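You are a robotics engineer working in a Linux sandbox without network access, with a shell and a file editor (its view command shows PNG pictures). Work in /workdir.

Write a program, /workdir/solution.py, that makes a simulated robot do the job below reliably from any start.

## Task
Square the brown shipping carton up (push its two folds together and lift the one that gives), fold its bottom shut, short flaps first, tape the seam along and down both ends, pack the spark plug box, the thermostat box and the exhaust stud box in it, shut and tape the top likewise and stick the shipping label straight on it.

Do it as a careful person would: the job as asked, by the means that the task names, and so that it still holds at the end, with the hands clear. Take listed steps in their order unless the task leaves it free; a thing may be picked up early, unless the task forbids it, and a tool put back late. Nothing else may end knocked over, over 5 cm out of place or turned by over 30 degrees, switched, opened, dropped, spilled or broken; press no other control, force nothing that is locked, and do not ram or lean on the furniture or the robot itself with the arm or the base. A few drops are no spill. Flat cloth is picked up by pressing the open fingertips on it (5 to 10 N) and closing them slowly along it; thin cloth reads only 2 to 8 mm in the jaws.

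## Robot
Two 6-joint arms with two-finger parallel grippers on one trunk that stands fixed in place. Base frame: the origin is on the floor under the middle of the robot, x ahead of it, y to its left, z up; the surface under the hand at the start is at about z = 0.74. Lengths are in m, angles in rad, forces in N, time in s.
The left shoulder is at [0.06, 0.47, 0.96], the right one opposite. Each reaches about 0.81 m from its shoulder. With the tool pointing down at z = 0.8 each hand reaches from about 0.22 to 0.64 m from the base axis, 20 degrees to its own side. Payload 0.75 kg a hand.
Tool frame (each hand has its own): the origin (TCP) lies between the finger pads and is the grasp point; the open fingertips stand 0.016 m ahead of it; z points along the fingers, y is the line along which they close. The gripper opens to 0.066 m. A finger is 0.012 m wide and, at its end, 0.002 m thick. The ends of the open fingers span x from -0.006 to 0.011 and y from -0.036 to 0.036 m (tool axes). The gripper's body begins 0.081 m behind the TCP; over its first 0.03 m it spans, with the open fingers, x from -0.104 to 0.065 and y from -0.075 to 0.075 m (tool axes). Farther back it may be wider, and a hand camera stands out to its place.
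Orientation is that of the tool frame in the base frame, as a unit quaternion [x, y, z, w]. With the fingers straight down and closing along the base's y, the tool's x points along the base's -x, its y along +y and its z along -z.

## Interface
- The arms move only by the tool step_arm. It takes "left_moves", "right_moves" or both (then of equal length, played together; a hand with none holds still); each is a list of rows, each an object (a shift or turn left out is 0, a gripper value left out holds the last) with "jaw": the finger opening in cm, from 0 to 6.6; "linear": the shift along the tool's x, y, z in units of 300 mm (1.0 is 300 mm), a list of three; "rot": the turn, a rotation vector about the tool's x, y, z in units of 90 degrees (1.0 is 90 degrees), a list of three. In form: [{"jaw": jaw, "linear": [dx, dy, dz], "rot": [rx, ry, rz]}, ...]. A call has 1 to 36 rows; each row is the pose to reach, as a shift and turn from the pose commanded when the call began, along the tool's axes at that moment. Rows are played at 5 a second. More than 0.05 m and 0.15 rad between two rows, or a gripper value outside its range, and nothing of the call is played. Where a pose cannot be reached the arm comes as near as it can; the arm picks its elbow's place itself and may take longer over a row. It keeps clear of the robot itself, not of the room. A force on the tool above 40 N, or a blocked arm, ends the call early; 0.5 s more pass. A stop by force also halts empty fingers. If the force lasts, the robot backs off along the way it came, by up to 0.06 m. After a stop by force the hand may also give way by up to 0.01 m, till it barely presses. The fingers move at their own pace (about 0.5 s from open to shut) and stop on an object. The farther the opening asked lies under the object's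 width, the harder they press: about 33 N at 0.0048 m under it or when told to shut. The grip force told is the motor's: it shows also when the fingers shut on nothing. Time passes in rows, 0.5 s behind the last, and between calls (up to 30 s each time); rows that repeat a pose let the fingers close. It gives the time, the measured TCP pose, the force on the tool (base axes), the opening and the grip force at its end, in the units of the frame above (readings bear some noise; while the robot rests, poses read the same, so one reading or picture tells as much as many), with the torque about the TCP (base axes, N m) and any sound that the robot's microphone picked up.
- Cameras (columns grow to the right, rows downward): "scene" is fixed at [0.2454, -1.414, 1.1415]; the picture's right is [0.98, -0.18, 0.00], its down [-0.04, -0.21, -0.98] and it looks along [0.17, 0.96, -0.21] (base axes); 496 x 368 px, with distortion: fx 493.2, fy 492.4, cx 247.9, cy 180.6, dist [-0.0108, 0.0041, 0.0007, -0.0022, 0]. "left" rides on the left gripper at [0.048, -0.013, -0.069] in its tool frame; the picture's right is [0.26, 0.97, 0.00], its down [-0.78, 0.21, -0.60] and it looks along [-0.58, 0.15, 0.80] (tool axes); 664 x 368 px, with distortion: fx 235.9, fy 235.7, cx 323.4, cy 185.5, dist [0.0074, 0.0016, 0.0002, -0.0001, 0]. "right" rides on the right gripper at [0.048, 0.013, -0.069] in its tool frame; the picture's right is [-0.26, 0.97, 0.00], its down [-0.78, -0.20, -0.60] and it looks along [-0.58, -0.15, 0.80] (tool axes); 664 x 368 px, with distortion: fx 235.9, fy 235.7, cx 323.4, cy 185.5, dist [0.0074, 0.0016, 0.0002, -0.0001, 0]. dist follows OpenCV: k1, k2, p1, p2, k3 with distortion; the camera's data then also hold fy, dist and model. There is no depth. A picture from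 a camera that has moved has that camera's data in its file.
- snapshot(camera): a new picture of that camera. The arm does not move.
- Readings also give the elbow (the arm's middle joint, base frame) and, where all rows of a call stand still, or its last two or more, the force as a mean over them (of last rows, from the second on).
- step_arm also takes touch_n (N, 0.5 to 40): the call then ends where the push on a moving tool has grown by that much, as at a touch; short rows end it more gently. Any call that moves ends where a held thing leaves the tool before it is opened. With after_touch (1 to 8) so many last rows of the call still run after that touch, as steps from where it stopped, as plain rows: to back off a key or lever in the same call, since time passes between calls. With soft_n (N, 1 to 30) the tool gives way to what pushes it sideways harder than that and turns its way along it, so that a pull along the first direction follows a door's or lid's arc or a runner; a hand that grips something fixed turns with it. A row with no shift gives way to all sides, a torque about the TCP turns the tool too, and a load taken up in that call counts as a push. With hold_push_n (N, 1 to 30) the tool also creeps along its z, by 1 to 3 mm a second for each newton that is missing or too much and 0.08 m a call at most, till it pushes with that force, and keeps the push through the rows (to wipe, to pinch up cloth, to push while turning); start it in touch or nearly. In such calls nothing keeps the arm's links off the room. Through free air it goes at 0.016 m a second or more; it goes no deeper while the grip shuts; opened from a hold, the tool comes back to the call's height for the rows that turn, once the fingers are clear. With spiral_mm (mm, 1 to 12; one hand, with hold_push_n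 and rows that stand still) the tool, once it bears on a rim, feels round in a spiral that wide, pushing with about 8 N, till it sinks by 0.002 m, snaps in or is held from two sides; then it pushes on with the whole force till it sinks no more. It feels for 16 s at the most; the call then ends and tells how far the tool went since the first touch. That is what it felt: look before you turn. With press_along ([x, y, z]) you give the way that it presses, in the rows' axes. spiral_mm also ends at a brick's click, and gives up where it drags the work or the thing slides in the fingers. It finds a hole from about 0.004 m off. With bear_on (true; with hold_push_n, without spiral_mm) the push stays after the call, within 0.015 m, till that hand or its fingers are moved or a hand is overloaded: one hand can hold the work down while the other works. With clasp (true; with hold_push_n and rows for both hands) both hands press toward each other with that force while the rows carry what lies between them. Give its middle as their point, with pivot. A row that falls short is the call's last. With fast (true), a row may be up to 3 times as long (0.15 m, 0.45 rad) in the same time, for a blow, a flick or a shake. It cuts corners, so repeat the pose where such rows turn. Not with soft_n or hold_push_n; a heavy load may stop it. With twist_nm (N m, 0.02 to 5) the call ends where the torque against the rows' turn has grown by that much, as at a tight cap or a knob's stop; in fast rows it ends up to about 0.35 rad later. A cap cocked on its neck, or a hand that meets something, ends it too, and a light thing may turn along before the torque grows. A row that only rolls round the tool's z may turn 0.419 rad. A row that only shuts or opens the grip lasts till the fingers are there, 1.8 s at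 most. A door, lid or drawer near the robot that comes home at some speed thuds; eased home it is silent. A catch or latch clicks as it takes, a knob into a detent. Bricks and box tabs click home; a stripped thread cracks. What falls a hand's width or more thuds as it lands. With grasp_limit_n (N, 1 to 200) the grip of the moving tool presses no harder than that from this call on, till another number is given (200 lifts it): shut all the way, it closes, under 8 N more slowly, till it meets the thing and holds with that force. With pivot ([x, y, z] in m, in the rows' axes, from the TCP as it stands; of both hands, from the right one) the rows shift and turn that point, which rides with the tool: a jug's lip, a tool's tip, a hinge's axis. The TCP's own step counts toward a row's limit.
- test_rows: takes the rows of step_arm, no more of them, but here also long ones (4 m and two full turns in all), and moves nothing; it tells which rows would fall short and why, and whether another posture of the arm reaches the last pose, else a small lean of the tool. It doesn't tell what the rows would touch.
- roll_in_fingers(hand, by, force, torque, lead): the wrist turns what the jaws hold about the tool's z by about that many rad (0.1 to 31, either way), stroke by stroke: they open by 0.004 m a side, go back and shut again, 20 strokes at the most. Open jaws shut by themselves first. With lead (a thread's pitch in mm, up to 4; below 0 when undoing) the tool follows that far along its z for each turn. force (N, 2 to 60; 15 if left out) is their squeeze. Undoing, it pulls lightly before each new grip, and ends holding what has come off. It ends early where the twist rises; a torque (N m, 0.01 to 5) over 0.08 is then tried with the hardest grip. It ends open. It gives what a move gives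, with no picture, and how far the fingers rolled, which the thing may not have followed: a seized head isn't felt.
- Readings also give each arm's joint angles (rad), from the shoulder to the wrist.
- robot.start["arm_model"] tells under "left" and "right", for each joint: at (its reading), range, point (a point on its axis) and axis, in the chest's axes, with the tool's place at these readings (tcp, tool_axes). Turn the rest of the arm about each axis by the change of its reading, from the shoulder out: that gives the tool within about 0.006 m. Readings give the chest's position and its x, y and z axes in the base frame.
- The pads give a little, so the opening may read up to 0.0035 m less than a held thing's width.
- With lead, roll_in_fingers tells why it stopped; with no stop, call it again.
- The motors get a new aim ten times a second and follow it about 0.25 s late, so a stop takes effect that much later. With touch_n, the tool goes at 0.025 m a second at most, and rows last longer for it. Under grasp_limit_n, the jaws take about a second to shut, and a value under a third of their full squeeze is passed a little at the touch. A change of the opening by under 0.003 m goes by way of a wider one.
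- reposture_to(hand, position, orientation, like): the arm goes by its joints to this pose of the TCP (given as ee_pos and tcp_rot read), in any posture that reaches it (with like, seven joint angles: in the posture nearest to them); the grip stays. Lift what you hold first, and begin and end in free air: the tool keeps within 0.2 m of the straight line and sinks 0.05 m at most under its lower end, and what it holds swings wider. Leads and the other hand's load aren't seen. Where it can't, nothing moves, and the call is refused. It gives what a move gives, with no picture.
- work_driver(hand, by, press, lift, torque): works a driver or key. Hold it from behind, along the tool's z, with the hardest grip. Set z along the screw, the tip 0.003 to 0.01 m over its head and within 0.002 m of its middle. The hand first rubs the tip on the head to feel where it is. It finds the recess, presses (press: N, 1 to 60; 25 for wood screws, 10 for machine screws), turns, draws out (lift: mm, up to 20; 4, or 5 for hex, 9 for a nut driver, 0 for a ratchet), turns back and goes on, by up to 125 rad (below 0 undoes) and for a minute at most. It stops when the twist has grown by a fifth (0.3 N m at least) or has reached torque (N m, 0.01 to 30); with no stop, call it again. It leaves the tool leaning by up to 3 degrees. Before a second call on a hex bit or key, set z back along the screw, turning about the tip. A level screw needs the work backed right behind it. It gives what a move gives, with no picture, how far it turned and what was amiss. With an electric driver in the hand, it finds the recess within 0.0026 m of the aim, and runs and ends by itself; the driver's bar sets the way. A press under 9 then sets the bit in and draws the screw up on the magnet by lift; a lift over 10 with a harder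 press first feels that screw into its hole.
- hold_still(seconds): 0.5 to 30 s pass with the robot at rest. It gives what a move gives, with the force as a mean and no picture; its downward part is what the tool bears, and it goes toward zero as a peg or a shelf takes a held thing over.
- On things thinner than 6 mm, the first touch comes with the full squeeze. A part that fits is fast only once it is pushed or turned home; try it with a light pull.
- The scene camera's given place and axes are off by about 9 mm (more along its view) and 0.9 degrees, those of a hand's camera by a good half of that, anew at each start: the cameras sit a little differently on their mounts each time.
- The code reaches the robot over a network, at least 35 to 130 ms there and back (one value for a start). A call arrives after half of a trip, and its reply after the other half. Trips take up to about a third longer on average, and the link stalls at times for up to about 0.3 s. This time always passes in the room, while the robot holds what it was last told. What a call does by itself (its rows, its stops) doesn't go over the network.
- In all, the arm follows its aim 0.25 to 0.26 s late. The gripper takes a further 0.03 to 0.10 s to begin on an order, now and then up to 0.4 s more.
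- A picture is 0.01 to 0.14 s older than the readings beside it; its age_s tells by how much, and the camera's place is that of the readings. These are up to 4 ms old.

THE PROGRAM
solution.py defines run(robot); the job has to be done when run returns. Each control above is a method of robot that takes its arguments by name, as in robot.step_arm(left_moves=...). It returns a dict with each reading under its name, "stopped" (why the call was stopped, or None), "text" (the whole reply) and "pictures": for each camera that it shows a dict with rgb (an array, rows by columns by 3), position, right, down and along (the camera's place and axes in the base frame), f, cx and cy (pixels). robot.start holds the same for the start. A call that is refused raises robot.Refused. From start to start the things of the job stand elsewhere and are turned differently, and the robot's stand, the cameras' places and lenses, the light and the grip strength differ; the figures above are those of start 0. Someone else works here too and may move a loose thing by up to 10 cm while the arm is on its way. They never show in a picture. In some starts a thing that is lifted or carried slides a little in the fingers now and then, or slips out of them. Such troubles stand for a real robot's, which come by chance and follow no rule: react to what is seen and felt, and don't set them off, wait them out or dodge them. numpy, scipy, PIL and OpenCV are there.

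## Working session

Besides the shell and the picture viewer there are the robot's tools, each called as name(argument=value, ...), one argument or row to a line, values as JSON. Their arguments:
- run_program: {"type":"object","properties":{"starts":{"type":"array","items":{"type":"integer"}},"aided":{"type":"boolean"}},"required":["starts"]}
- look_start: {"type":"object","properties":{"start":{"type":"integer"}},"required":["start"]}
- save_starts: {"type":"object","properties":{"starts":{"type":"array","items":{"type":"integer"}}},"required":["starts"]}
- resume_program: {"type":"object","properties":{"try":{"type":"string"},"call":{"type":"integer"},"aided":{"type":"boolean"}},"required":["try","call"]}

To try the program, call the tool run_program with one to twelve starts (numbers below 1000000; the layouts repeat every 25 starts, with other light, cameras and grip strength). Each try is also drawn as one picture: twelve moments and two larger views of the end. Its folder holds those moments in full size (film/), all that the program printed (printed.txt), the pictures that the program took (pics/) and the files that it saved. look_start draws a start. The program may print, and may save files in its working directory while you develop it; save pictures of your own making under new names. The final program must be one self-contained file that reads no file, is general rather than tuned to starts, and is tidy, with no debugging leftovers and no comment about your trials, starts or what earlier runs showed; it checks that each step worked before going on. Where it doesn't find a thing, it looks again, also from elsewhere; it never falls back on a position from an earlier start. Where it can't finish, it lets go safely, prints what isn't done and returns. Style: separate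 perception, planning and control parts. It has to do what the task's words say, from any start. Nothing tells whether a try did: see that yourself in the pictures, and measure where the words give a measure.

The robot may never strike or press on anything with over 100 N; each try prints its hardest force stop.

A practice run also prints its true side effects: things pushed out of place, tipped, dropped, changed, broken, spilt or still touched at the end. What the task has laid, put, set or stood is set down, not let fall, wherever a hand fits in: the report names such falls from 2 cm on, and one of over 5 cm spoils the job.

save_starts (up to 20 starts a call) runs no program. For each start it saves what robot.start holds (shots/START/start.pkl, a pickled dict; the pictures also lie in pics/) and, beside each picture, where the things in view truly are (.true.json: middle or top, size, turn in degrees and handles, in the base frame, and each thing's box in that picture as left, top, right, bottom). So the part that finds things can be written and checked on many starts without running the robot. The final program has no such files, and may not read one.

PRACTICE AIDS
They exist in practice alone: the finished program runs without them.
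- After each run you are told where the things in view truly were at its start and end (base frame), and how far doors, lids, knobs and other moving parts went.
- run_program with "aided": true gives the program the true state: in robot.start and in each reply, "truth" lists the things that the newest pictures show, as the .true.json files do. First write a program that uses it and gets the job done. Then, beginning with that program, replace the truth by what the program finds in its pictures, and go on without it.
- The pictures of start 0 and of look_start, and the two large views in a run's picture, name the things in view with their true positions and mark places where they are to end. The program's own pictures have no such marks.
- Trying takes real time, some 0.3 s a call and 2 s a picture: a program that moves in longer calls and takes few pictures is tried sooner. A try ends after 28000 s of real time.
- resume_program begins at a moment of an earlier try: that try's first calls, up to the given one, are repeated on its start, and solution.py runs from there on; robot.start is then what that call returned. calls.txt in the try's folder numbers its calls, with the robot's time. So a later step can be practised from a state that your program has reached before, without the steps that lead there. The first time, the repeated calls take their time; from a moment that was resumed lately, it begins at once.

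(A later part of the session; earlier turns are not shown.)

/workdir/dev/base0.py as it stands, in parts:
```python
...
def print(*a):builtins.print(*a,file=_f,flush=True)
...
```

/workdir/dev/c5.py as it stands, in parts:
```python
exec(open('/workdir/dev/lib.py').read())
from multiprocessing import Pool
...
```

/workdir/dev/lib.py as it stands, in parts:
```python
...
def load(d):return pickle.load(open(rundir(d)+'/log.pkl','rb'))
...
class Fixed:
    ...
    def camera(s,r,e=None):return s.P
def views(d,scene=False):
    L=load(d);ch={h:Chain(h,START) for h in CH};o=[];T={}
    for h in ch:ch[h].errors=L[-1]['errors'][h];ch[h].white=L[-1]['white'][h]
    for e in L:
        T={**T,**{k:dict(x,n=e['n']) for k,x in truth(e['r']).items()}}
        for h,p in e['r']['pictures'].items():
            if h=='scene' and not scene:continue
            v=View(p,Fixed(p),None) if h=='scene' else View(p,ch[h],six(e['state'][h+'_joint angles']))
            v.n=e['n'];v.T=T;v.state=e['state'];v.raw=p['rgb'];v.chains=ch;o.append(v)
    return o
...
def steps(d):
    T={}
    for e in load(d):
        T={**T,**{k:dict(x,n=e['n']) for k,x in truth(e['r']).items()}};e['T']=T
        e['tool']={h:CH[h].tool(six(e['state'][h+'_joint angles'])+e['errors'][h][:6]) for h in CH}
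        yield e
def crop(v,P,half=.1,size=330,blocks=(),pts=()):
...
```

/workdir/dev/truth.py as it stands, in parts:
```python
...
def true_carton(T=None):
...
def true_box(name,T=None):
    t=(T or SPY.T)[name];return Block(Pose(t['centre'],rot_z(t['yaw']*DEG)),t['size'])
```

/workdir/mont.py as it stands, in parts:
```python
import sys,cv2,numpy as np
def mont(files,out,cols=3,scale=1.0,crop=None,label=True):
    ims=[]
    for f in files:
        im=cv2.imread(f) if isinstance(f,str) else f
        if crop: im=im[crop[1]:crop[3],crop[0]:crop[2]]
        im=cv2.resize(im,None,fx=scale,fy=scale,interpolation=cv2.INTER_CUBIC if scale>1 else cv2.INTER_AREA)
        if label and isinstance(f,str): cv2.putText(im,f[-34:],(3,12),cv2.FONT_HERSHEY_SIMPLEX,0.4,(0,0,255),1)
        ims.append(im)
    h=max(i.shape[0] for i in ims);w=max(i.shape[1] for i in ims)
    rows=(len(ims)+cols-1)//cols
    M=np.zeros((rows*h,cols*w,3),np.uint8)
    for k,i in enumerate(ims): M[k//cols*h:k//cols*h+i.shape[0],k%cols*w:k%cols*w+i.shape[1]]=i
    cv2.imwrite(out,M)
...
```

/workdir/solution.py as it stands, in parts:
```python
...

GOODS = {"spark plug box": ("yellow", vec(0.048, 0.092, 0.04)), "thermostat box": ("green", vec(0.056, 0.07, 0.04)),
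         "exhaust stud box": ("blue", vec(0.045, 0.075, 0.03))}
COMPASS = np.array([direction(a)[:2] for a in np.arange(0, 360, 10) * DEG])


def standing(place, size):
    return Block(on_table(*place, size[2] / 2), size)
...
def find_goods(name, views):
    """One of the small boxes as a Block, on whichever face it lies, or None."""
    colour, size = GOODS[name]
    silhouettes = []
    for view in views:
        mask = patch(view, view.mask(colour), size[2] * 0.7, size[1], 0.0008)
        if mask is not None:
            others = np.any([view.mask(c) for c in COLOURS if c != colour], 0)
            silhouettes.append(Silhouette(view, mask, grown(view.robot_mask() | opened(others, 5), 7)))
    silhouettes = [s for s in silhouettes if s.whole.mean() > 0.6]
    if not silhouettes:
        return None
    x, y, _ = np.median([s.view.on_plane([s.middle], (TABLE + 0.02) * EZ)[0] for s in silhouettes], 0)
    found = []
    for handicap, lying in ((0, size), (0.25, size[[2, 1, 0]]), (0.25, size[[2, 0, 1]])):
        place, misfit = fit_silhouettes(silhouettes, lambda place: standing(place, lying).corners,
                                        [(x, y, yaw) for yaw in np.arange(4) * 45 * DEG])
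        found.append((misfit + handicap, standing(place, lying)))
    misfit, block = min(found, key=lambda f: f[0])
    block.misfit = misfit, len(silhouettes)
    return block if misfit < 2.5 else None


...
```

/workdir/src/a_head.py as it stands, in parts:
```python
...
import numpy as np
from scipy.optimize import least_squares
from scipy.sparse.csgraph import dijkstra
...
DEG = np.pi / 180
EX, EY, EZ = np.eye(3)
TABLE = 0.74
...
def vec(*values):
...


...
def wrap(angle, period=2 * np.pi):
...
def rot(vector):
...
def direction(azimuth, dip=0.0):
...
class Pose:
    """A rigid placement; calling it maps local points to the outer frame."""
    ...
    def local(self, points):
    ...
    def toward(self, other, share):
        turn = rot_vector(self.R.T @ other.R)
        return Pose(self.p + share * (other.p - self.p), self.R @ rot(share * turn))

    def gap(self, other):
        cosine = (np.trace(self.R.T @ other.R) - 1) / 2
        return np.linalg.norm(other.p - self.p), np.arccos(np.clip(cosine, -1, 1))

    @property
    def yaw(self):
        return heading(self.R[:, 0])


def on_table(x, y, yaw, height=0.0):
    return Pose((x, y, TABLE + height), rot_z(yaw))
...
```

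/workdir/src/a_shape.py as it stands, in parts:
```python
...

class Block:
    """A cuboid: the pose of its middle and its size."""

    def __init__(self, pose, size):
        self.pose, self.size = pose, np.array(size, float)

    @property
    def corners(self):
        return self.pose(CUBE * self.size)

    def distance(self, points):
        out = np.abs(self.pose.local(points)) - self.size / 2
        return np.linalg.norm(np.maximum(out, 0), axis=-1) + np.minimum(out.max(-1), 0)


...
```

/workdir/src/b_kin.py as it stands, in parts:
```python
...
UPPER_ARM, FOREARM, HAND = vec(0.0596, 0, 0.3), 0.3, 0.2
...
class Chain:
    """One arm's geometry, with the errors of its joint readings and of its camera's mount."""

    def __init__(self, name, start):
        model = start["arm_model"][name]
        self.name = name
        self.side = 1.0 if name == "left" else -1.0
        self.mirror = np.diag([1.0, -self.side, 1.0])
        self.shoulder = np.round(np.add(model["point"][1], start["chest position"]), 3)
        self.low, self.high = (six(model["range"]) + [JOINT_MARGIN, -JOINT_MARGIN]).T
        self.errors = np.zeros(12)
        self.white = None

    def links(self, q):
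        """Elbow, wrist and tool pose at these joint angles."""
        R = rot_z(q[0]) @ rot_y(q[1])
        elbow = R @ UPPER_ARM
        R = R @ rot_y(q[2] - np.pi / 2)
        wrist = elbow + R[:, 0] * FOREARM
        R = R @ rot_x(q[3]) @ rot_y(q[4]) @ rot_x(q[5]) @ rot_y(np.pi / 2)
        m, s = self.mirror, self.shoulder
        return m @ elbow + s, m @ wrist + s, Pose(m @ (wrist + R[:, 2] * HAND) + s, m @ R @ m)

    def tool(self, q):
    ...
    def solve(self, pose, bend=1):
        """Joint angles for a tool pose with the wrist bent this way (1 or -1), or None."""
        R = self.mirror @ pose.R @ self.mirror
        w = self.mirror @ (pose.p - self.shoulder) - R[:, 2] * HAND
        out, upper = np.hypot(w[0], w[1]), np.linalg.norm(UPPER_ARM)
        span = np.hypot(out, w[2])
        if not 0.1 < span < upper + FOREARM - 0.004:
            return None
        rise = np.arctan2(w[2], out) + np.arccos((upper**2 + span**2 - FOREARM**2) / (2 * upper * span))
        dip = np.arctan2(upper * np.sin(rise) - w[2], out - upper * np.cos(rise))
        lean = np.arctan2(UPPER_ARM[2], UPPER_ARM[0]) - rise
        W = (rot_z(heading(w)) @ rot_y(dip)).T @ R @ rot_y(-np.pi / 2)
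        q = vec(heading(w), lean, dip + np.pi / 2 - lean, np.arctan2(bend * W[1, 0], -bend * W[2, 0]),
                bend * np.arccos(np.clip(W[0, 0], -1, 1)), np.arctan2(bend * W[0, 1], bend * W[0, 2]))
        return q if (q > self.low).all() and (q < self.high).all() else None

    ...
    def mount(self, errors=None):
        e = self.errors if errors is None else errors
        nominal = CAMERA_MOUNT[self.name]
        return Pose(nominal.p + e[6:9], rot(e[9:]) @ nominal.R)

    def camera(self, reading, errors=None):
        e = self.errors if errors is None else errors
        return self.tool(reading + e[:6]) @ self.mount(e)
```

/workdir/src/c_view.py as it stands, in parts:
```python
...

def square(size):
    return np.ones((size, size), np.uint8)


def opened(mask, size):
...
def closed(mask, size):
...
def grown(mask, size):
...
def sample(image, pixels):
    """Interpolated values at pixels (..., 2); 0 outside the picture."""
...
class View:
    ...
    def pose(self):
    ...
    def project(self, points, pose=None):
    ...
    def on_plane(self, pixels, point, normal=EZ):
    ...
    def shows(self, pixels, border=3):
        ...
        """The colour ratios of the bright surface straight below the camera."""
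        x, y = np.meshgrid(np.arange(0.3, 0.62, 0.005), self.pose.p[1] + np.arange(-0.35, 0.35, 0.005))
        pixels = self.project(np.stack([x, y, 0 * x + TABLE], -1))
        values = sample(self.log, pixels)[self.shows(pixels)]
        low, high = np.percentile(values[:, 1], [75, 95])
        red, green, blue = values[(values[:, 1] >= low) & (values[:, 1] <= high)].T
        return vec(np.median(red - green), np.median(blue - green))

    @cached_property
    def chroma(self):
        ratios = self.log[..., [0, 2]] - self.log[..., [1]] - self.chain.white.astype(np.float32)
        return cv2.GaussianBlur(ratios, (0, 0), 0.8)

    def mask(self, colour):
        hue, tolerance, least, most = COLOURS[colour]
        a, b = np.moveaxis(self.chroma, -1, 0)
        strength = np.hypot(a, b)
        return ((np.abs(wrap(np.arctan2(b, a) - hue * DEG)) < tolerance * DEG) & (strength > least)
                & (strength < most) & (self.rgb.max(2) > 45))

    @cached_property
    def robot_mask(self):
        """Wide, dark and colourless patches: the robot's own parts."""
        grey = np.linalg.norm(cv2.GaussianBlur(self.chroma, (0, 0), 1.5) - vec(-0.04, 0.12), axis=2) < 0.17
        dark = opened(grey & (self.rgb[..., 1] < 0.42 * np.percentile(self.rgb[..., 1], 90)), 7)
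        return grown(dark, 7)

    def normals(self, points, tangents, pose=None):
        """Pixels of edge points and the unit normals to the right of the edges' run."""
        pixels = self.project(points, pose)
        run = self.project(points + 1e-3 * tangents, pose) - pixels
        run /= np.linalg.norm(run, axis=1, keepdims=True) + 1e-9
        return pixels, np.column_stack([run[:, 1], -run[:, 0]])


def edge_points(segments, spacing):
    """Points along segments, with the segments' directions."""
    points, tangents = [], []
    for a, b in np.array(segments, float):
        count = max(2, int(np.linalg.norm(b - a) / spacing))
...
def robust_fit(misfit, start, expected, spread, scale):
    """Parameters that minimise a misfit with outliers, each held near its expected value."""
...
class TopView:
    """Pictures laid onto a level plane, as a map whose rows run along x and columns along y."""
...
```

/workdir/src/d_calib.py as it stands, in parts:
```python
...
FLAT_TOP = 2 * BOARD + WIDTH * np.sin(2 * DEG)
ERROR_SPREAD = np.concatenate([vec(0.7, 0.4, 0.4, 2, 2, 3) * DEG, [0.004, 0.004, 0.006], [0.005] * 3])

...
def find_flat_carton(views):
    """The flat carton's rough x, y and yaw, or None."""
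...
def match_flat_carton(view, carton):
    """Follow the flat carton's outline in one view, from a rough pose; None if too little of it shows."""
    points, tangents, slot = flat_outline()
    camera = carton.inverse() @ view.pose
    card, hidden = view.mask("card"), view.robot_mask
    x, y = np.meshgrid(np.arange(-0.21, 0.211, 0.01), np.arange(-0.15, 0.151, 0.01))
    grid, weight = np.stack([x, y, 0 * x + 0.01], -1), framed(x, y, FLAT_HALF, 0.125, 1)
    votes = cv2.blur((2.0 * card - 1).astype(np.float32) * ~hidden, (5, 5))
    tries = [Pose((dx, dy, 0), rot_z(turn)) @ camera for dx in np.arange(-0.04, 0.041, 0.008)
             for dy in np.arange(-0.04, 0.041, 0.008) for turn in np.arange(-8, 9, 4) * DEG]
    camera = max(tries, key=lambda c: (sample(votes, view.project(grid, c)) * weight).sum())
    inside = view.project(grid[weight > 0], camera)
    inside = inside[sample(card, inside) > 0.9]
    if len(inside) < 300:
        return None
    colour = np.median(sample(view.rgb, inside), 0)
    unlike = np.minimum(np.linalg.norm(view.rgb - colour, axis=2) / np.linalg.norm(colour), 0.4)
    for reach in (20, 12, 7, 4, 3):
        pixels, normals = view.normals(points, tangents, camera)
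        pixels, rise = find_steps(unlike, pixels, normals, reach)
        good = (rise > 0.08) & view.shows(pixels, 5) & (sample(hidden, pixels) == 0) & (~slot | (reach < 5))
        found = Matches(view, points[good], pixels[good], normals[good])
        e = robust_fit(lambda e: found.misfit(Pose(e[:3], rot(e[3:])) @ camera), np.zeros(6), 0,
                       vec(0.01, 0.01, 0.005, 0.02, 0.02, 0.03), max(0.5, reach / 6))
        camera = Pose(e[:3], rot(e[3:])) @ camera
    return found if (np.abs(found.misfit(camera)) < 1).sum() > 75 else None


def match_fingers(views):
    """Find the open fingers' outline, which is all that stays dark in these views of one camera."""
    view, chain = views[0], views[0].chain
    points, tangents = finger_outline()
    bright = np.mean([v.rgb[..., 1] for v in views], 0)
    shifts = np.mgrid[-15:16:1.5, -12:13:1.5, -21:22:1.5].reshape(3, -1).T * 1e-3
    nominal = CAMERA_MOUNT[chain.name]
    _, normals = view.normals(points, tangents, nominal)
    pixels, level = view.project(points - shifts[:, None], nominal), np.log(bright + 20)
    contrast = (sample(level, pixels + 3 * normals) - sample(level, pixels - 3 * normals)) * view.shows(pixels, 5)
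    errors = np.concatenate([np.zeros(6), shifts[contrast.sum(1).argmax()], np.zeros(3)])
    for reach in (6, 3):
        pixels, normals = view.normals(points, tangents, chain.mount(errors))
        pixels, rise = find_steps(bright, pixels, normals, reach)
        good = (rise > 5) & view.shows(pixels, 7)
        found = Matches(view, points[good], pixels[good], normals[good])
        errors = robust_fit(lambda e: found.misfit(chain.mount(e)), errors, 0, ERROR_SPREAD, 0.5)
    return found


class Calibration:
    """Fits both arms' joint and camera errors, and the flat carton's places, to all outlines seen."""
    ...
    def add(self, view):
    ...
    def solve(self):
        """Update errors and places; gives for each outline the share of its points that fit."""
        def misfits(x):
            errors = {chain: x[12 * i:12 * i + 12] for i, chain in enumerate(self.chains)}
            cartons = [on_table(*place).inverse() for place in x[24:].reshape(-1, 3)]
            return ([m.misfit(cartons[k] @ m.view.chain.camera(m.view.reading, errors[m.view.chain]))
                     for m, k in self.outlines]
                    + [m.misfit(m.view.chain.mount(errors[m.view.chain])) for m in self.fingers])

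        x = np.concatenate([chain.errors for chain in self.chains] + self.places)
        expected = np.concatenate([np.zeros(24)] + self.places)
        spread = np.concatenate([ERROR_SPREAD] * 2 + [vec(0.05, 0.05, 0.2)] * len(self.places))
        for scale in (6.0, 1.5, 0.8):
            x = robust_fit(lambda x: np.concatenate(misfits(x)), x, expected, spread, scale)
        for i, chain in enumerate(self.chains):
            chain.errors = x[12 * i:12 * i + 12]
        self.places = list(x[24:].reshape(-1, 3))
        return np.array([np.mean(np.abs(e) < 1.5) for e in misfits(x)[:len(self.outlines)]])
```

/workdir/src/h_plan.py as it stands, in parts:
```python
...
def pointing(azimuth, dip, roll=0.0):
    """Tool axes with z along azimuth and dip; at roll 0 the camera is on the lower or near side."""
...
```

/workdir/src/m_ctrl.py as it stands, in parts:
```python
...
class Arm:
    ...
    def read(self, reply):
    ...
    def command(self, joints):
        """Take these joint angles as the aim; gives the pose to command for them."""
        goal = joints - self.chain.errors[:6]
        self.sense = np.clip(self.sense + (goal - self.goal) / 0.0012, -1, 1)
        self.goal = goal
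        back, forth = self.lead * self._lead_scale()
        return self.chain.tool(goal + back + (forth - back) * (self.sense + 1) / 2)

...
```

```bash
cd /workdir && python3 - <<'E'
def sub(f,*pairs):
    s=open(f).read()
    for a,b in zip(pairs[::2],pairs[1::2]):
        assert a in s,(f,a);s=s.replace(a,b)
    open(f,'w').write(s)
open('dev/ed.py','w').write('''def sub(f,*pairs):
    f='/workdir/'+f;s=open(f).read()
    for a,b in zip(pairs[::2],pairs[1::2]):
        assert a in s,(f,a);s=s.replace(a,b)
    open(f,'w').write(s)
def cut(f,a,b,new):
    f='/workdir/'+f;s=open(f).read();i=s.index(a);j=s.index(b,i+1) if b else len(s);open(f,'w').write(s[:i]+new+s[j:])
''')
sub('src/b_kin.py','''with the errors of its joint readings and of its camera's mount."""''','''with the errors of its six joint readings, of its camera's mount and of its foot."""''',
'np.zeros(12)','np.zeros(15)','m, s = self.mirror, self.shoulder','m, s = self.mirror, self.shoulder + self.errors[12:]',
'(pose.p - self.shoulder) -','(pose.p - self.shoulder - self.errors[12:]) -','rot(e[9:])','rot(e[9:12])',
'self.tool(reading + e[:6]) @ self.mount(e)','self.tool(reading + e[:6]) @ self.mount(e) + (e - self.errors)[12:]')
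sub('src/m_ctrl.py','(self.sense + 1) / 2)','(self.sense + 1) / 2) - self.chain.errors[12:]')
sub('src/a_head.py','from scipy.optimize','from scipy.ndimage import binary_fill_holes, map_coordinates\nfrom scipy.optimize')
sub('src/d_calib.py','ERROR_SPREAD = np.concatenate([vec(0.7, 0.4, 0.4, 2, 2, 3) * DEG, [0.004, 0.004, 0.006], [0.005] * 3])',
'''ERROR_SPREAD = np.concatenate([vec(0.4, 0.3, 0.3, 2.5, 2.5, 3) * DEG, vec(4, 4, 6, 6, 6, 5, 3, 3, 3) * 1e-3])
# A misread wrist turns the tool more than it shifts its tip: errors at the arm's foot make up for the rest.
ERROR_MIX = np.eye(15)
ERROR_MIX[0, 3], ERROR_MIX[12, 4] = -0.33, HAND''',
'''shifts[contrast.sum(1).argmax()], np.zeros(3)])''','''shifts[contrast.sum(1).argmax()], np.zeros(6)])''',
'''{chain: x[12 * i:12 * i + 12] for i, chain in enumerate(self.chains)}''','''dict(zip(self.chains, x[:30].reshape(2, -1) @ ERROR_MIX.T))''',
'x[24:]','x[30:]','[chain.errors for chain in self.chains]','[np.linalg.solve(ERROR_MIX, chain.errors) for chain in self.chains]','np.zeros(24)','np.zeros(30)',
'''        for i, chain in enumerate(self.chains):
            chain.errors = x[12 * i:12 * i + 12]''','''        for chain, errors in zip(self.chains, x[:30].reshape(2, -1)):
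            chain.errors = ERROR_MIX @ errors''','.sum() > 75','.sum() > 55')
sub('src/c_view.py','''    @cached_property
    def robot_mask(self):
        """Wide, dark and colourless patches: the robot's own parts."""
        grey = np.linalg.norm(cv2.GaussianBlur(self.chroma, (0, 0), 1.5) - vec(-0.04, 0.12), axis=2) < 0.17
        dark = opened(grey & (self.rgb[..., 1] < 0.42 * np.percentile(self.rgb[..., 1], 90)), 7)
        return grown(dark, 7)
''','''    @cached_property
    def light(self):
        return self.rgb.max(2) / np.percentile(self.rgb[..., 1], 90)

    def tinted(self, tint, within):
        return np.linalg.norm(cv2.GaussianBlur(self.chroma, (0, 0), 1.2) - tint, axis=2) < within

    @cached_property
    def table_mask(self):
        return self.tinted((0, 0), 0.06) & (self.light > 0.55)

    @cached_property
    def white_mask(self):
        return self.tinted(NEUTRAL, 0.065) & (self.light > 0.6)

    @cached_property
    def pale_mask(self):
        """Table, walls and paper: the ground against which things show."""
        return self.tinted(NEUTRAL / 2, 0.15) & (self.light > 0.6)

    @cached_property
    def dark_patches(self):
        """Labels of the wide, dark and colourless patches, and those of them that reach the picture's border."""
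        dark = self.tinted(1.3 * NEUTRAL, 0.21) & (self.light < 0.46) | (self.light < 0.15)
        labels = cv2.connectedComponents(opened(dark, 5).astype(np.uint8))[1]
        return labels, np.setdiff1d(np.concatenate([labels[0], labels[-1], labels[:, 0], labels[:, -1]]), 0)

    @cached_property
    def robot_mask(self):
        return grown(np.isin(*self.dark_patches), 7)
''','''

def square(size)''','''NEUTRAL = vec(-0.04, 0.12)


def square(size)''','''NEUTRAL = vec(-0.04, 0.12)

''','''NEUTRAL = vec(-0.04, 0.12)

''')
sub('src/a_shape.py','''

class Block:''','''CUBE_EDGES = np.array([p for p in product((-3, -1, 1, 3), repeat=3) if np.abs(p).sum() > 6]) / 6


class Block:''','''    def distance(self, points):
        out =''','''    @property
    def edges(self):
        return self.pose(CUBE_EDGES * self.size)

    def distance(self, points):
        out =''')
sub('dev/lib.py',"ch[h].errors=L[-1]['errors'][h]","ch[h].errors=np.r_[L[-1]['errors'][h],0,0,0][:15]",
"e['errors'][h][:6]) for h","e['errors'][h][:6])+np.r_[e['errors'][h],0,0,0][12:15] for h")
E
cat > src/e_things.py <<'E'


# =============================================================================
# Perception: things by their silhouettes
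# =============================================================================

class Silhouette:
    """A thing's patch in one picture. A model, a list of convex sets of points, fits where it covers the patch's
    rim and shows nowhere on bare ground."""

    def __init__(self, view, mask, ground):
        self.view, self.camera = view, view.pose
        self.astray = cv2.distanceTransform((ground & ~mask).astype(np.uint8), cv2.DIST_L2, 5).astype(float)
        rim = np.vstack(cv2.findContours(mask.astype(np.uint8), cv2.RETR_EXTERNAL, cv2.CHAIN_APPROX_NONE)[0])[:, 0]
        self.rim = rim[::max(2, len(rim) // 250)].astype(float)
        self.free = np.mean(view.shows(self.rim) & (sample(grown(view.robot_mask, 5), self.rim) == 0))

    def middle(self, height):
        return self.view.on_plane(self.rim, (TABLE + height) * EZ).mean(0)

    def misfit(self, parts):
        pixels = self.view.project(np.vstack(parts), self.camera)
        uncovered = np.inf
        for part in np.split(pixels, np.cumsum([len(part) for part in parts[:-1]], dtype=int)):
            hull = part[cv2.convexHull(part.astype(np.float32), returnPoints=False)[:, 0]]
            normals = np.diff(hull, axis=0, append=hull[:1]) @ [[0, -1], [1, 0]]
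            normals /= np.hypot(*normals.T)[:, None] + 1e-9
            uncovered = np.minimum(uncovered, (self.rim @ normals.T - (hull * normals).sum(1)).max(1))
        inside = np.clip(pixels, 0, self.view.size - 1)
        astray = map_coordinates(self.astray, inside.T[::-1], order=1) - np.abs(pixels - inside).sum(1)
        return np.maximum(np.concatenate([uncovered + 0.5, astray]), 0)


def fit_model(misfit, starts, spread, scales=(12, 4, 1.5)):
    """The parameters that fit best from any of the starts, and the share of points that are left far off."""
    fits = [(robust_fit(misfit, start, start, spread, scales[0]), start) for start in np.array(starts, float)]
    x, start = min(fits, key=lambda fit: np.log1p(misfit(fit[0]) ** 2 / 4).sum())
    for scale in scales[1:]:
        x = robust_fit(misfit, x, start, spread, scale)
    return x, np.mean(misfit(x) > 3.5)


def all_misfits(silhouettes, parts):
    return np.concatenate([silhouette.misfit(parts) for silhouette in silhouettes])


def convex(mask):
    hull = cv2.convexHull(cv2.findNonZero(mask.astype(np.uint8)))
    return cv2.fillConvexPoly(np.zeros(mask.shape, np.uint8), hull, 1) > 0


def patch(view, mask, table, height, span, least):
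    """The largest piece of a mask over the table, with the pieces within span of it; None if that is small."""
    count, labels, stats, middles = cv2.connectedComponentsWithStats(mask.astype(np.uint8))
    if count < 2:
        return None
    places = view.on_plane(middles[1:], (TABLE + height) * EZ)
    depth = view.pose.local(places)[:, 2]
    area = stats[1:, cv2.CC_STAT_AREA] * (depth / view.focal[0]) ** 2
    area *= (depth > 0) & (depth < 0.7) & (table.distance(places - height * EZ) < 0.02)
    near = (np.linalg.norm(places - places[area.argmax()], axis=1) < span) & (area > 0.03 * area.max())
    return np.isin(labels, 1 + np.flatnonzero(near)) if area[near].sum() > least else None


def best_seen(silhouettes, count=4):
    """The silhouettes that are least cut off, later ones preferred."""
    ranked = sorted(enumerate(silhouettes), key=lambda entry: -entry[1].free - 0.01 * entry[0])
    return [silhouette for _, silhouette in ranked[:count] if silhouette.free > 0.45]


def standing(place, size):
    return Block(on_table(*place, size[2] / 2), size)


def cylinder(x, y, radius, *heights):
    return np.array([vec(x, y, z) + radius * direction(a) for z in heights for a in np.arange(0, 360, 15) * DEG])


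def find_table(views):
    """The table's top as a flat Block."""
    top = TopView(0, cell=0.008, y=(-1.0, 0.8))
    votes = top.votes(views, lambda view: view.table_mask | view.mask("card") & (view.light > 0.5))
    x, y = top.points[:, 0, 0], top.points[0, :, 1]
    front = x[np.cumsum(votes[:, np.abs(y + 0.1) < 0.4].mean(1) - 0.1).argmin()] + top.cell
    along = np.cumsum(votes[(x > front) & (x < 0.65)].mean(0))
    right, left = y[along[y < 0].argmin()], y[along.argmax()]
    return Block(on_table(front + 0.33, (left + right) / 2, 0), (0.66, left - right, 0))


def find_goods(name, views, table, floor=0.0):
    """One of the small boxes as a Block, on whichever face it lies, or None."""
    colour, size = GOODS[name]
    masks = [(view, patch(view, view.mask(colour), table, floor + 0.025, size[1], 0.0006)) for view in views]
    silhouettes = best_seen([Silhouette(view, convex(mask), view.table_mask) for view, mask in masks if mask is not None])
    if not silhouettes:
        return None
    x, y, _ = silhouettes[0].middle(floor + 0.025)
    for lying in (size, size[[2, 1, 0]], size[[2, 0, 1]]):
        def block(place):
            return Block(on_table(*place, floor + lying[2] / 2), lying)
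        place, off = fit_model(lambda place: all_misfits(silhouettes, [block(place).edges]),
                               [(x, y, yaw) for yaw in np.arange(4) * 45 * DEG], vec(0.03, 0.03, 1), (5, 1.5))
        if off < 0.08:
            return block(place)
    return None


def find_feeder(views, table):
    """The label feeder's pose on the table, with x pointing away from the label's free end, or None."""
    silhouettes = []
    for view in views:
        mask = patch(view, (view.dark_patches[0] > 0) & ~view.robot_mask, table, 0.05, 0.12, 0.004)
        if mask is not None:
            silhouettes.append(Silhouette(view, convex(mask), view.table_mask))
    silhouettes = best_seen(silhouettes)
    if not silhouettes:
        return None
    x, y, _ = silhouettes[0].middle(0.04)
    place, off = fit_model(lambda place: all_misfits(silhouettes, [on_table(*place)(part) for part in FEEDER]),
                           [(x, y, yaw) for yaw in vec(-30, 0, 30) * DEG], vec(0.03, 0.03, 0.5), (5, 1.5))
    return on_table(*place) if off < 0.15 else None
E
cat >> src/a_shape.py <<'E'
E
cat > dev/c6.py <<'E'
exec(open('/workdir/dev/lib.py').read())
from multiprocessing import Pool
TR={(s,h):x for s,h,x,q in pickle.load(open('/tmp/cal2.pkl','rb'))}
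def job(s):
    V=views('043_start%d'%s);ch=list(V[0].chains.values())
    best=max(V,key=lambda v:sum(1 for x in v.T.values() if x['n']==v.n and 'now' in x));K=true_carton(best.T);C=on_table(*K.pose.p[:2],K.pose.yaw)
    old=[c.errors for c in ch]
    for c in ch:c.errors=np.zeros(15)
    cal=Calibration(ch);cal.places.append(find_flat_carton(V[1:4:2]))
    for vs in(V[4:10],V[10:16]):
        for v in vs:cal.add(v)
        cal.fingers.append(match_fingers(vs))
    for v in V[:4]:cal.add(v)
    f=cal.solve();o='%d %s %.2f'%(s,''.join(m.view.chain.name[0] for m,_ in cal.outlines),f.mean())
    for c,e in zip(ch,old):
        t=TR[s,c.name];Q=[c.solve(Pose((x,y*c.side,z),pointing(-az*c.side,d))) for x in(.3,.45) for y in(0,.15,.35) for z in(.77,.95) for az in(0,1,1.6) for d in(.6,1.5)];Q=[q for q in Q if q is not None]
        for est in(e,c.errors):
            d=np.array([c.tool(q+est[:6]).p+est[12:]-c.tool(q+t[:6]).p-t[12:] for q in Q])*1e3;o+=' %s±%.1f'%(d.mean(0).round().astype(int),np.linalg.norm(d.std(0)))
        o+=' |'
    b=find_table(V).corners;print(' '.join(o.split()),b[0,:2].round(2),b[-1,1].round(2),flush=True);return [c.errors for c in ch]
pickle.dump(Pool(2).map(job,range(12)),open('/tmp/cal3.pkl','wb'))
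E
OMP_NUM_THREADS=1 python3 dev/c6.py | sort -n
```

```text
0 llllllrrrrrrrr 0.95 [ 7 -2 -1]±0.4 [ 1 -1 0]±0.3 | [ 7 -2 0]±0.9 [ 2 -1 0]±0.1 | [ 0.24 -0.89] 0.39
1 llllllrrrrrrr 0.93 [-6 1 -1]±1.5 [ 2 -2 -1]±1.2 | [-2 2 0]±0.3 [ 1 -1 0]±1.1 | [ 0.2  -0.86] 0.79
2 llllllrrrrrr 0.93 [1 2 3]±1.6 [2 2 1]±1.0 | [0 2 1]±1.2 [1 2 1]±0.7 | [ 0.24 -0.85] 0.43
3 llllllrrrrrrrr 0.95 [ 3 -1 1]±1.2 [ 4 -1 1]±0.7 | [-1 -2 1]±0.6 [ 3 -1 0]±0.2 | [ 0.3  -0.84] 0.79
4 llllllrrrrrrrr 0.91 [11 -1 0]±2.5 [4 2 0]±0.7 | [ 5 -3 0]±1.7 [2 1 0]±0.3 | [ 0.2  -0.84] 0.42
5 llllllrrrrrrr 0.91 [-9 -5 1]±1.1 [-4 -1 1]±1.9 | [-8 -3 0]±3.0 [-1 -1 0]±0.5 | [ 0.2  -0.84] 0.79
6 llllllrrrrrrrr 0.94 [5 0 4]±2.4 [4 0 3]±2.1 | [ 1 -1 0]±0.9 [ 0 -1 0]±0.9 | [ 0.2  -0.95] 0.33
7 llllllrrrrrrr 0.92 [-8 3 2]±1.7 [1 0 1]±0.4 | [-4 2 1]±1.4 [ 1 -1 0]±0.3 | [ 0.2  -0.84] 0.42
8 llllllrrrrlr 0.94 [ 0 -2 -1]±0.6 [ 0 -1 0]±0.2 | [ 2 -13 1]±7.3 [ 0 -2 1]±1.1 | [ 0.2  -0.78] 0.79
9 llllllrrrrrrlr 0.92 [ 5 -2 0]±0.9 [ 1 -2 0]±0.4 | [ 6 -1 0]±1.9 [ 0 -1 0]±0.6 | [ 0.24 -0.79] 0.79
10 llllllrrrrrrr 0.94 [ 0 -2 1]±1.4 [-1 -1 1]±2.5 | [ 2 -3 0]±2.6 [ 2 -4 -1]±2.7 | [ 0.2 -0.9] 0.79
11 lllllrrrrrrr 0.97 [-1 -2 1]±0.6 [-1 -1 0]±1.1 | [ 0 -2 0]±0.2 [0 0 0]±1.1 | [ 0.2  -0.84] 0.79
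```

```bash
cd /workdir && python3 - <<'E'
exec(open('dev/ed.py').read())
cut('src/e_things.py','def find_table','def find_goods','''def find_table(views):
    """The table's top as a flat Block; its edges are where the brightness drops."""
    top = TopView(0, cell=0.005, y=(-1.05, 0.8))
    light = top.votes(views, lambda view: view.light)
    x, y = top.points[:, 0, 0], top.points[0, :, 1]

    def edge(places, profile, allowed):
        return places[allowed][np.convolve(profile, [1, 1, 1, 0, -1, -1, -1], "same")[allowed].argmax()]
    front = edge(x, np.median(light[:, np.abs(y + 0.2) < 0.5], 1), x < 0.4)
    along = np.median(light[(x > front) & (x < 0.75)], 0)
    right, left = edge(y, along, (y > -1) & (y < -0.6)), edge(y, -along, (y > 0.15) & (y < 0.75))
    return Block(on_table(front + 0.33, (left + right) / 2, 0), (0.66, left - right, 0))


''')
sub('src/e_things.py','''class Silhouette:''','''GOODS = {"spark plug box": ("yellow", vec(0.048, 0.092, 0.04)), "thermostat box": ("green", vec(0.056, 0.07, 0.04)),
         "exhaust stud box": ("blue", vec(0.045, 0.075, 0.03))}
FEEDER = [Block(Pose((0, 0, 0.037)), (0.11, 0.12, 0.074)).edges]


class Silhouette:''')
E
cat >> dev/lib.py <<'E'
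def views43(s,true=False):
    V=views('043_start%d'%s);TR={(s,h):x for s,h,x,q in pickle.load(open('/tmp/cal2.pkl','rb'))}
    for c,e in zip(V[0].chains.values(),pickle.load(open('/tmp/cal3.pkl','rb'))[s]):c.errors=TR[s,c.name] if true else e
    return V
def perr(P,Q,per=2*np.pi):return None if P is None else '%d,%d,%.1f'%(*((P.p-Q.p)[:2]*1e3).round(),wrap(P.yaw-Q.yaw,per)/DEG)
def pmap(f,it):
    from multiprocessing import Pool
    cv2.setNumThreads(0);return Pool(2).map(f,it,1)
def true_feeder(T):t=T['label feeder'];return on_table(*t['centre'][:2],(t['yaw']+90)*DEG)
def table_gun(T):g=T['red tape gun'];return on_table(*g['centre'][:2],g['yaw']*DEG,.029)@Pose((.1425,-.053,0))
E
cat > dev/c7.py <<'E'
exec(open('/workdir/dev/lib.py').read())
def job(s):
    V=views43(s,True);T=V[-1].T;t0=time.time();tb=find_table(V);b=tb.corners;o='%d %s %.2f'%(s,b[0,:2].round(2),b[-1,1])
    for n in GOODS:
        g=find_goods(n,V,tb);o+=' | %s'%perr(g and g.pose,true_box(n,T).pose,np.pi)
    o+=' | feeder %s'%perr(find_feeder(V,tb),true_feeder(T))
    return o+' %.1fs'%(time.time()-t0)
print(*pmap(job,range(12)),sep='\n')
E
export OMP_NUM_THREADS=1; python3 dev/c7.py
```

```text
0 [ 0.24 -0.88] 0.38 | 0,1,0.9 | 1,1,0.3 | 1,1,-1.2 | feeder 2,3,1.1 1.2s
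1 [ 0.2  -0.83] 0.43 | 1,0,-0.3 | -1,2,0.3 | 0,0,0.5 | feeder 0,2,1.2 1.2s
2 [ 0.24 -0.84] 0.42 | -3,0,2.0 | -2,1,0.1 | -1,0,2.0 | feeder 0,3,1.8 1.3s
3 [ 0.29 -0.83] 0.43 | -2,1,0.1 | -3,1,-0.2 | -1,1,-0.6 | feeder -3,3,0.5 1.2s
4 [ 0.2  -0.83] 0.42 | -3,-2,0.6 | 0,0,0.5 | -1,-4,0.3 | feeder -2,-1,1.6 1.3s
5 [ 0.2  -0.83] 0.43 | 0,0,0.1 | 0,1,1.6 | 3,0,0.8 | feeder 6,3,1.8 1.3s
6 [ 0.2  -0.96] 0.32 | -3,0,-2.8 | -4,0,-0.5 | -6,1,-0.9 | feeder -4,-3,1.0 1.2s
7 [ 0.19 -0.83] 0.43 | -1,2,0.5 | -2,0,0.2 | 0,0,-0.0 | feeder 1,1,1.2 1.2s
8 [ 0.19 -0.78] 0.48 | 0,0,0.1 | 0,1,0.1 | 2,1,0.4 | feeder 4,3,-1.0 1.2s
9 [ 0.24 -0.78] 0.48 | 1,0,2.1 | 1,2,-0.2 | 1,1,-0.0 | feeder 3,2,-0.5 1.3s
10 [ 0.2  -0.88] 0.38 | None | 5,2,1.0 | 0,-2,2.5 | feeder 1,-8,3.5 1.3s
11 [ 0.2  -0.83] 0.43 | 0,-1,-0.0 | 2,1,0.5 | 0,-2,0.2 | feeder 5,3,0.4 1.2s
```

```bash
cd /workdir && cat > dev/c8.py <<'E'
exec(open('/workdir/dev/lib.py').read())
R=[];A=[];F=[];L=[];ims=[]
def box(x0,x1,y0,y1,z0,z1):return Block(Pose(((x0+x1)/2,(y0+y1)/2,(z0+z1)/2)),(x1-x0,y1-y0,z1-z0)).edges
def red(p):return [box(*p[:6]),cylinder(p[6],p[7],p[8],p[9])]
def full(p):return red(p)+[cylinder(p[6],p[7],p[10],p[11],p[12]),np.array([(x+d,y+d,z) for x,y in np.linspace(p[13:15],p[15:17],4) for z in p[11:13] for d in(0,.002)])]
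p0=vec(-.295,-.15,.024,.046,-.025,.025,-.098,.06,.036,.027,.055,-.024,.024,-.055,.03,-.01,-.008)
for s in(0,1,2,3,4,5,7,9,11):
    V=views43(s,True);T=V[-1].T;G=table_gun(T);tb=find_table(V)
    for v in V:
        m=patch(v,v.mask('red'),tb,.04,.25,.002)
        if m is not None and np.linalg.norm(v.pose.p-G((-.15,0,0)))<.47:
            S=Silhouette(v,m,v.pale_mask)
            if S.free>.7 and np.median(S.misfit([G(q) for q in red(p0)]))<3:
                R.append((S,G));n,l=cv2.connectedComponents(closed(m|v.mask('tape'),5).astype(np.uint8));A.append((Silhouette(v,np.isin(l,l[m]),v.pale_mask),G))
        m=patch(v,(v.dark_patches[0]>0)&~v.robot_mask,tb,.05,.12,.004)
        if m is not None:
            S=Silhouette(v,convex(m),v.table_mask)
            if S.free>.8:F.append((S,true_feeder(T)))
print(len(R),len(F))
def mis(p):return np.concatenate([S.misfit([G(q) for q in f(p)]) for X,f in((R,red),(A,full)) for S,G in X])
p,off=fit_model(mis,[p0],np.full(17,.01));print((p*1e3).round(1),off)
def fd(q):return [box(q[0],q[1],-q[2],q[2],0,q[3])]
q,off=fit_model(lambda q:np.concatenate([S.misfit([G(x) for x in fd(q)]) for S,G in F]),[(-.055,.055,.06,.07)],np.full(4,.01));print(q,off)
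for S,G in A[::len(A)//4][:4]:
    ims.append(crop(S.view,G((-.14,.04,0)),.17,pts=[G(x) for x in full(p)]))
for S,G in sorted(F,key=lambda f:-len(f[0].rim))[:8:2]:ims.append(crop(S.view,G((0,0,.04)),.11,pts=[G(x) for x in fd(q)]))
mont(ims,'v/a.png',4)
E
python3 dev/c8.py
```

```text
24 31
[-295.3 -139.8   23.7   44.3  -23.3   14.7 -103.9   63.    40.9   23.7   53.9  -24.9   24.9  -45.6   57.2   -8.1   -6.7] 0.00036379511059371364
[-0.0573  0.0588  0.0615  0.0733] 0.06182679879362344
```

View /workdir/v/a.png

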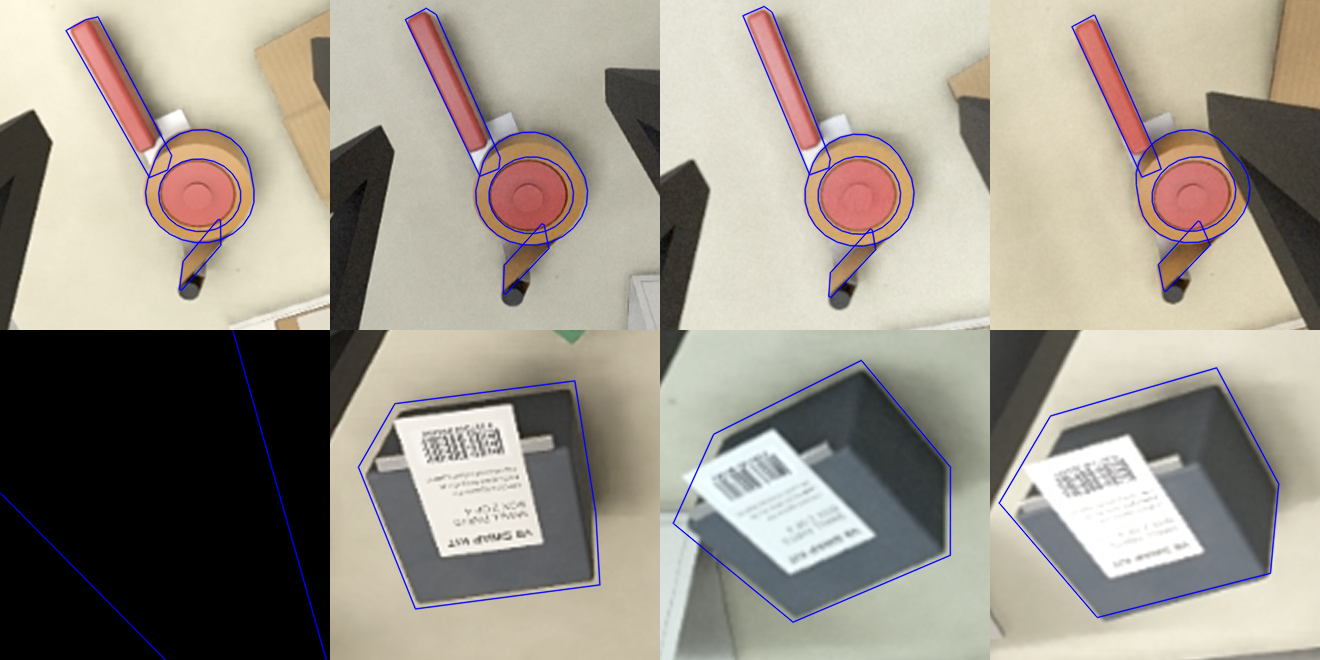

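```bash
cd /workdir && python3 - <<'E'
exec(open('dev/ed.py').read())
sub('src/e_things.py','''        self.astray = cv2''','''        ground = ground | grown(ground, 9) & grown(mask, 9)
        self.astray = cv2''')
cut('src/e_things.py','def best_seen','def standing','''def convex_silhouettes(views, mask_of, table, height, span, least):
    """The best few silhouettes of a convex thing that agree on where it is, and that place."""
    masks = [(view, patch(view, mask_of(view), table, height, span, least)) for view in views]
    found = [Silhouette(view, convex(mask), view.table_mask) for view, mask in masks if mask is not None]
    found = [silhouette for silhouette in found if silhouette.free > 0.45]
    if not found:
        return [], None
    places = np.array([silhouette.middle(height) for silhouette in found])
    worth = np.array([s.free ** 4 / np.linalg.norm(s.camera.p - place) for s, place in zip(found, places)])
    agree = np.linalg.norm(places[:, None] - places, axis=2) < 0.05
    anchor = (agree @ worth + worth).argmax()
    return [found[i] for i in np.argsort(-worth) if agree[anchor, i]][:4], places[anchor, :2]


''')
cut('src/e_things.py','    masks = [(view, patch(view, view.mask(colour)','    for lying','''    silhouettes, middle = convex_silhouettes(views, lambda view: view.mask(colour), table, floor + 0.025, size[1], 0.0006)
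    if not silhouettes:
        return None
''')
cut('src/e_things.py','    silhouettes = []\n    for view in views:\n        mask = patch(view, (view.dark','    place, off = fit_model(lambda place: all_misfits(silhouettes, [on_table','''    silhouettes, middle = convex_silhouettes(views, lambda view: (view.dark_patches[0] > 0) & ~view.robot_mask,
                                             table, 0.045, 0.12, 0.004)
    if not silhouettes:
        return None
''')
sub('src/e_things.py','(x, y, yaw) for yaw','(*middle, yaw) for yaw')
sub('dev/c8.py','if S.free>.8:F','if S.free>.8 and np.linalg.norm(S.middle(.04)-true_feeder(T).p)<.08:F','<.47','<.6','print(len(R),len(F))','''for v in views('042')[:2]:
    G=table_gun(views('042')[0].T);m=opened(v.mask('red'),3);R.append((Silhouette(v,m,v.pale_mask),G));n,l=cv2.connectedComponents(closed(m|v.mask('tape'),5).astype(np.uint8));A.append((Silhouette(v,np.isin(l,l[m]),v.pale_mask),G))
print(len(R),len(F))''','A[::len(A)//4][:4]','A[1:3]+A[-2:]','S=Silhouette(v,m,v.pale_mask)\n','S=Silhouette(v,m,v.pale_mask)\n','p0=vec(-.295,-.15,.024,.046,-.025,.025,-.098,.06,.036,.027,.055,-.024,.024,-.055,.03,-.01,-.008)','p0=vec(-.295,-.16,.024,.044,-.017,.017,-.104,.063,.038,.026,.053,-.024,.024,-.05,.05,-.01,-.008)','np.full(17,.01)','np.full(17,.0005)')
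E
python3 dev/c8.py; python3 dev/c7.py | tail -3
```

```text
49 30
[-293.7 -157.5   24.    44.5  -17.4   16.5 -104.8   62.5   39.1   24.8   52.9  -24.    23.9  -49.5   50.7   -8.9   -7.4] 0.016119932296284355
[-0.0569  0.0585  0.0614  0.0735] 0.034941388638412986
9 [ 0.24 -0.78] 0.48 | 0,1,1.7 | 1,3,-0.2 | 0,3,2.4 | feeder 3,2,-0.6 1.6s
10 [ 0.2  -0.88] 0.38 | None | 5,2,0.9 | 0,-1,0.5 | feeder 0,-11,6.8 1.7s
11 [ 0.2  -0.83] 0.43 | 2,1,0.1 | 2,1,0.4 | 2,-2,0.0 | feeder 5,3,0.4 1.6s
```

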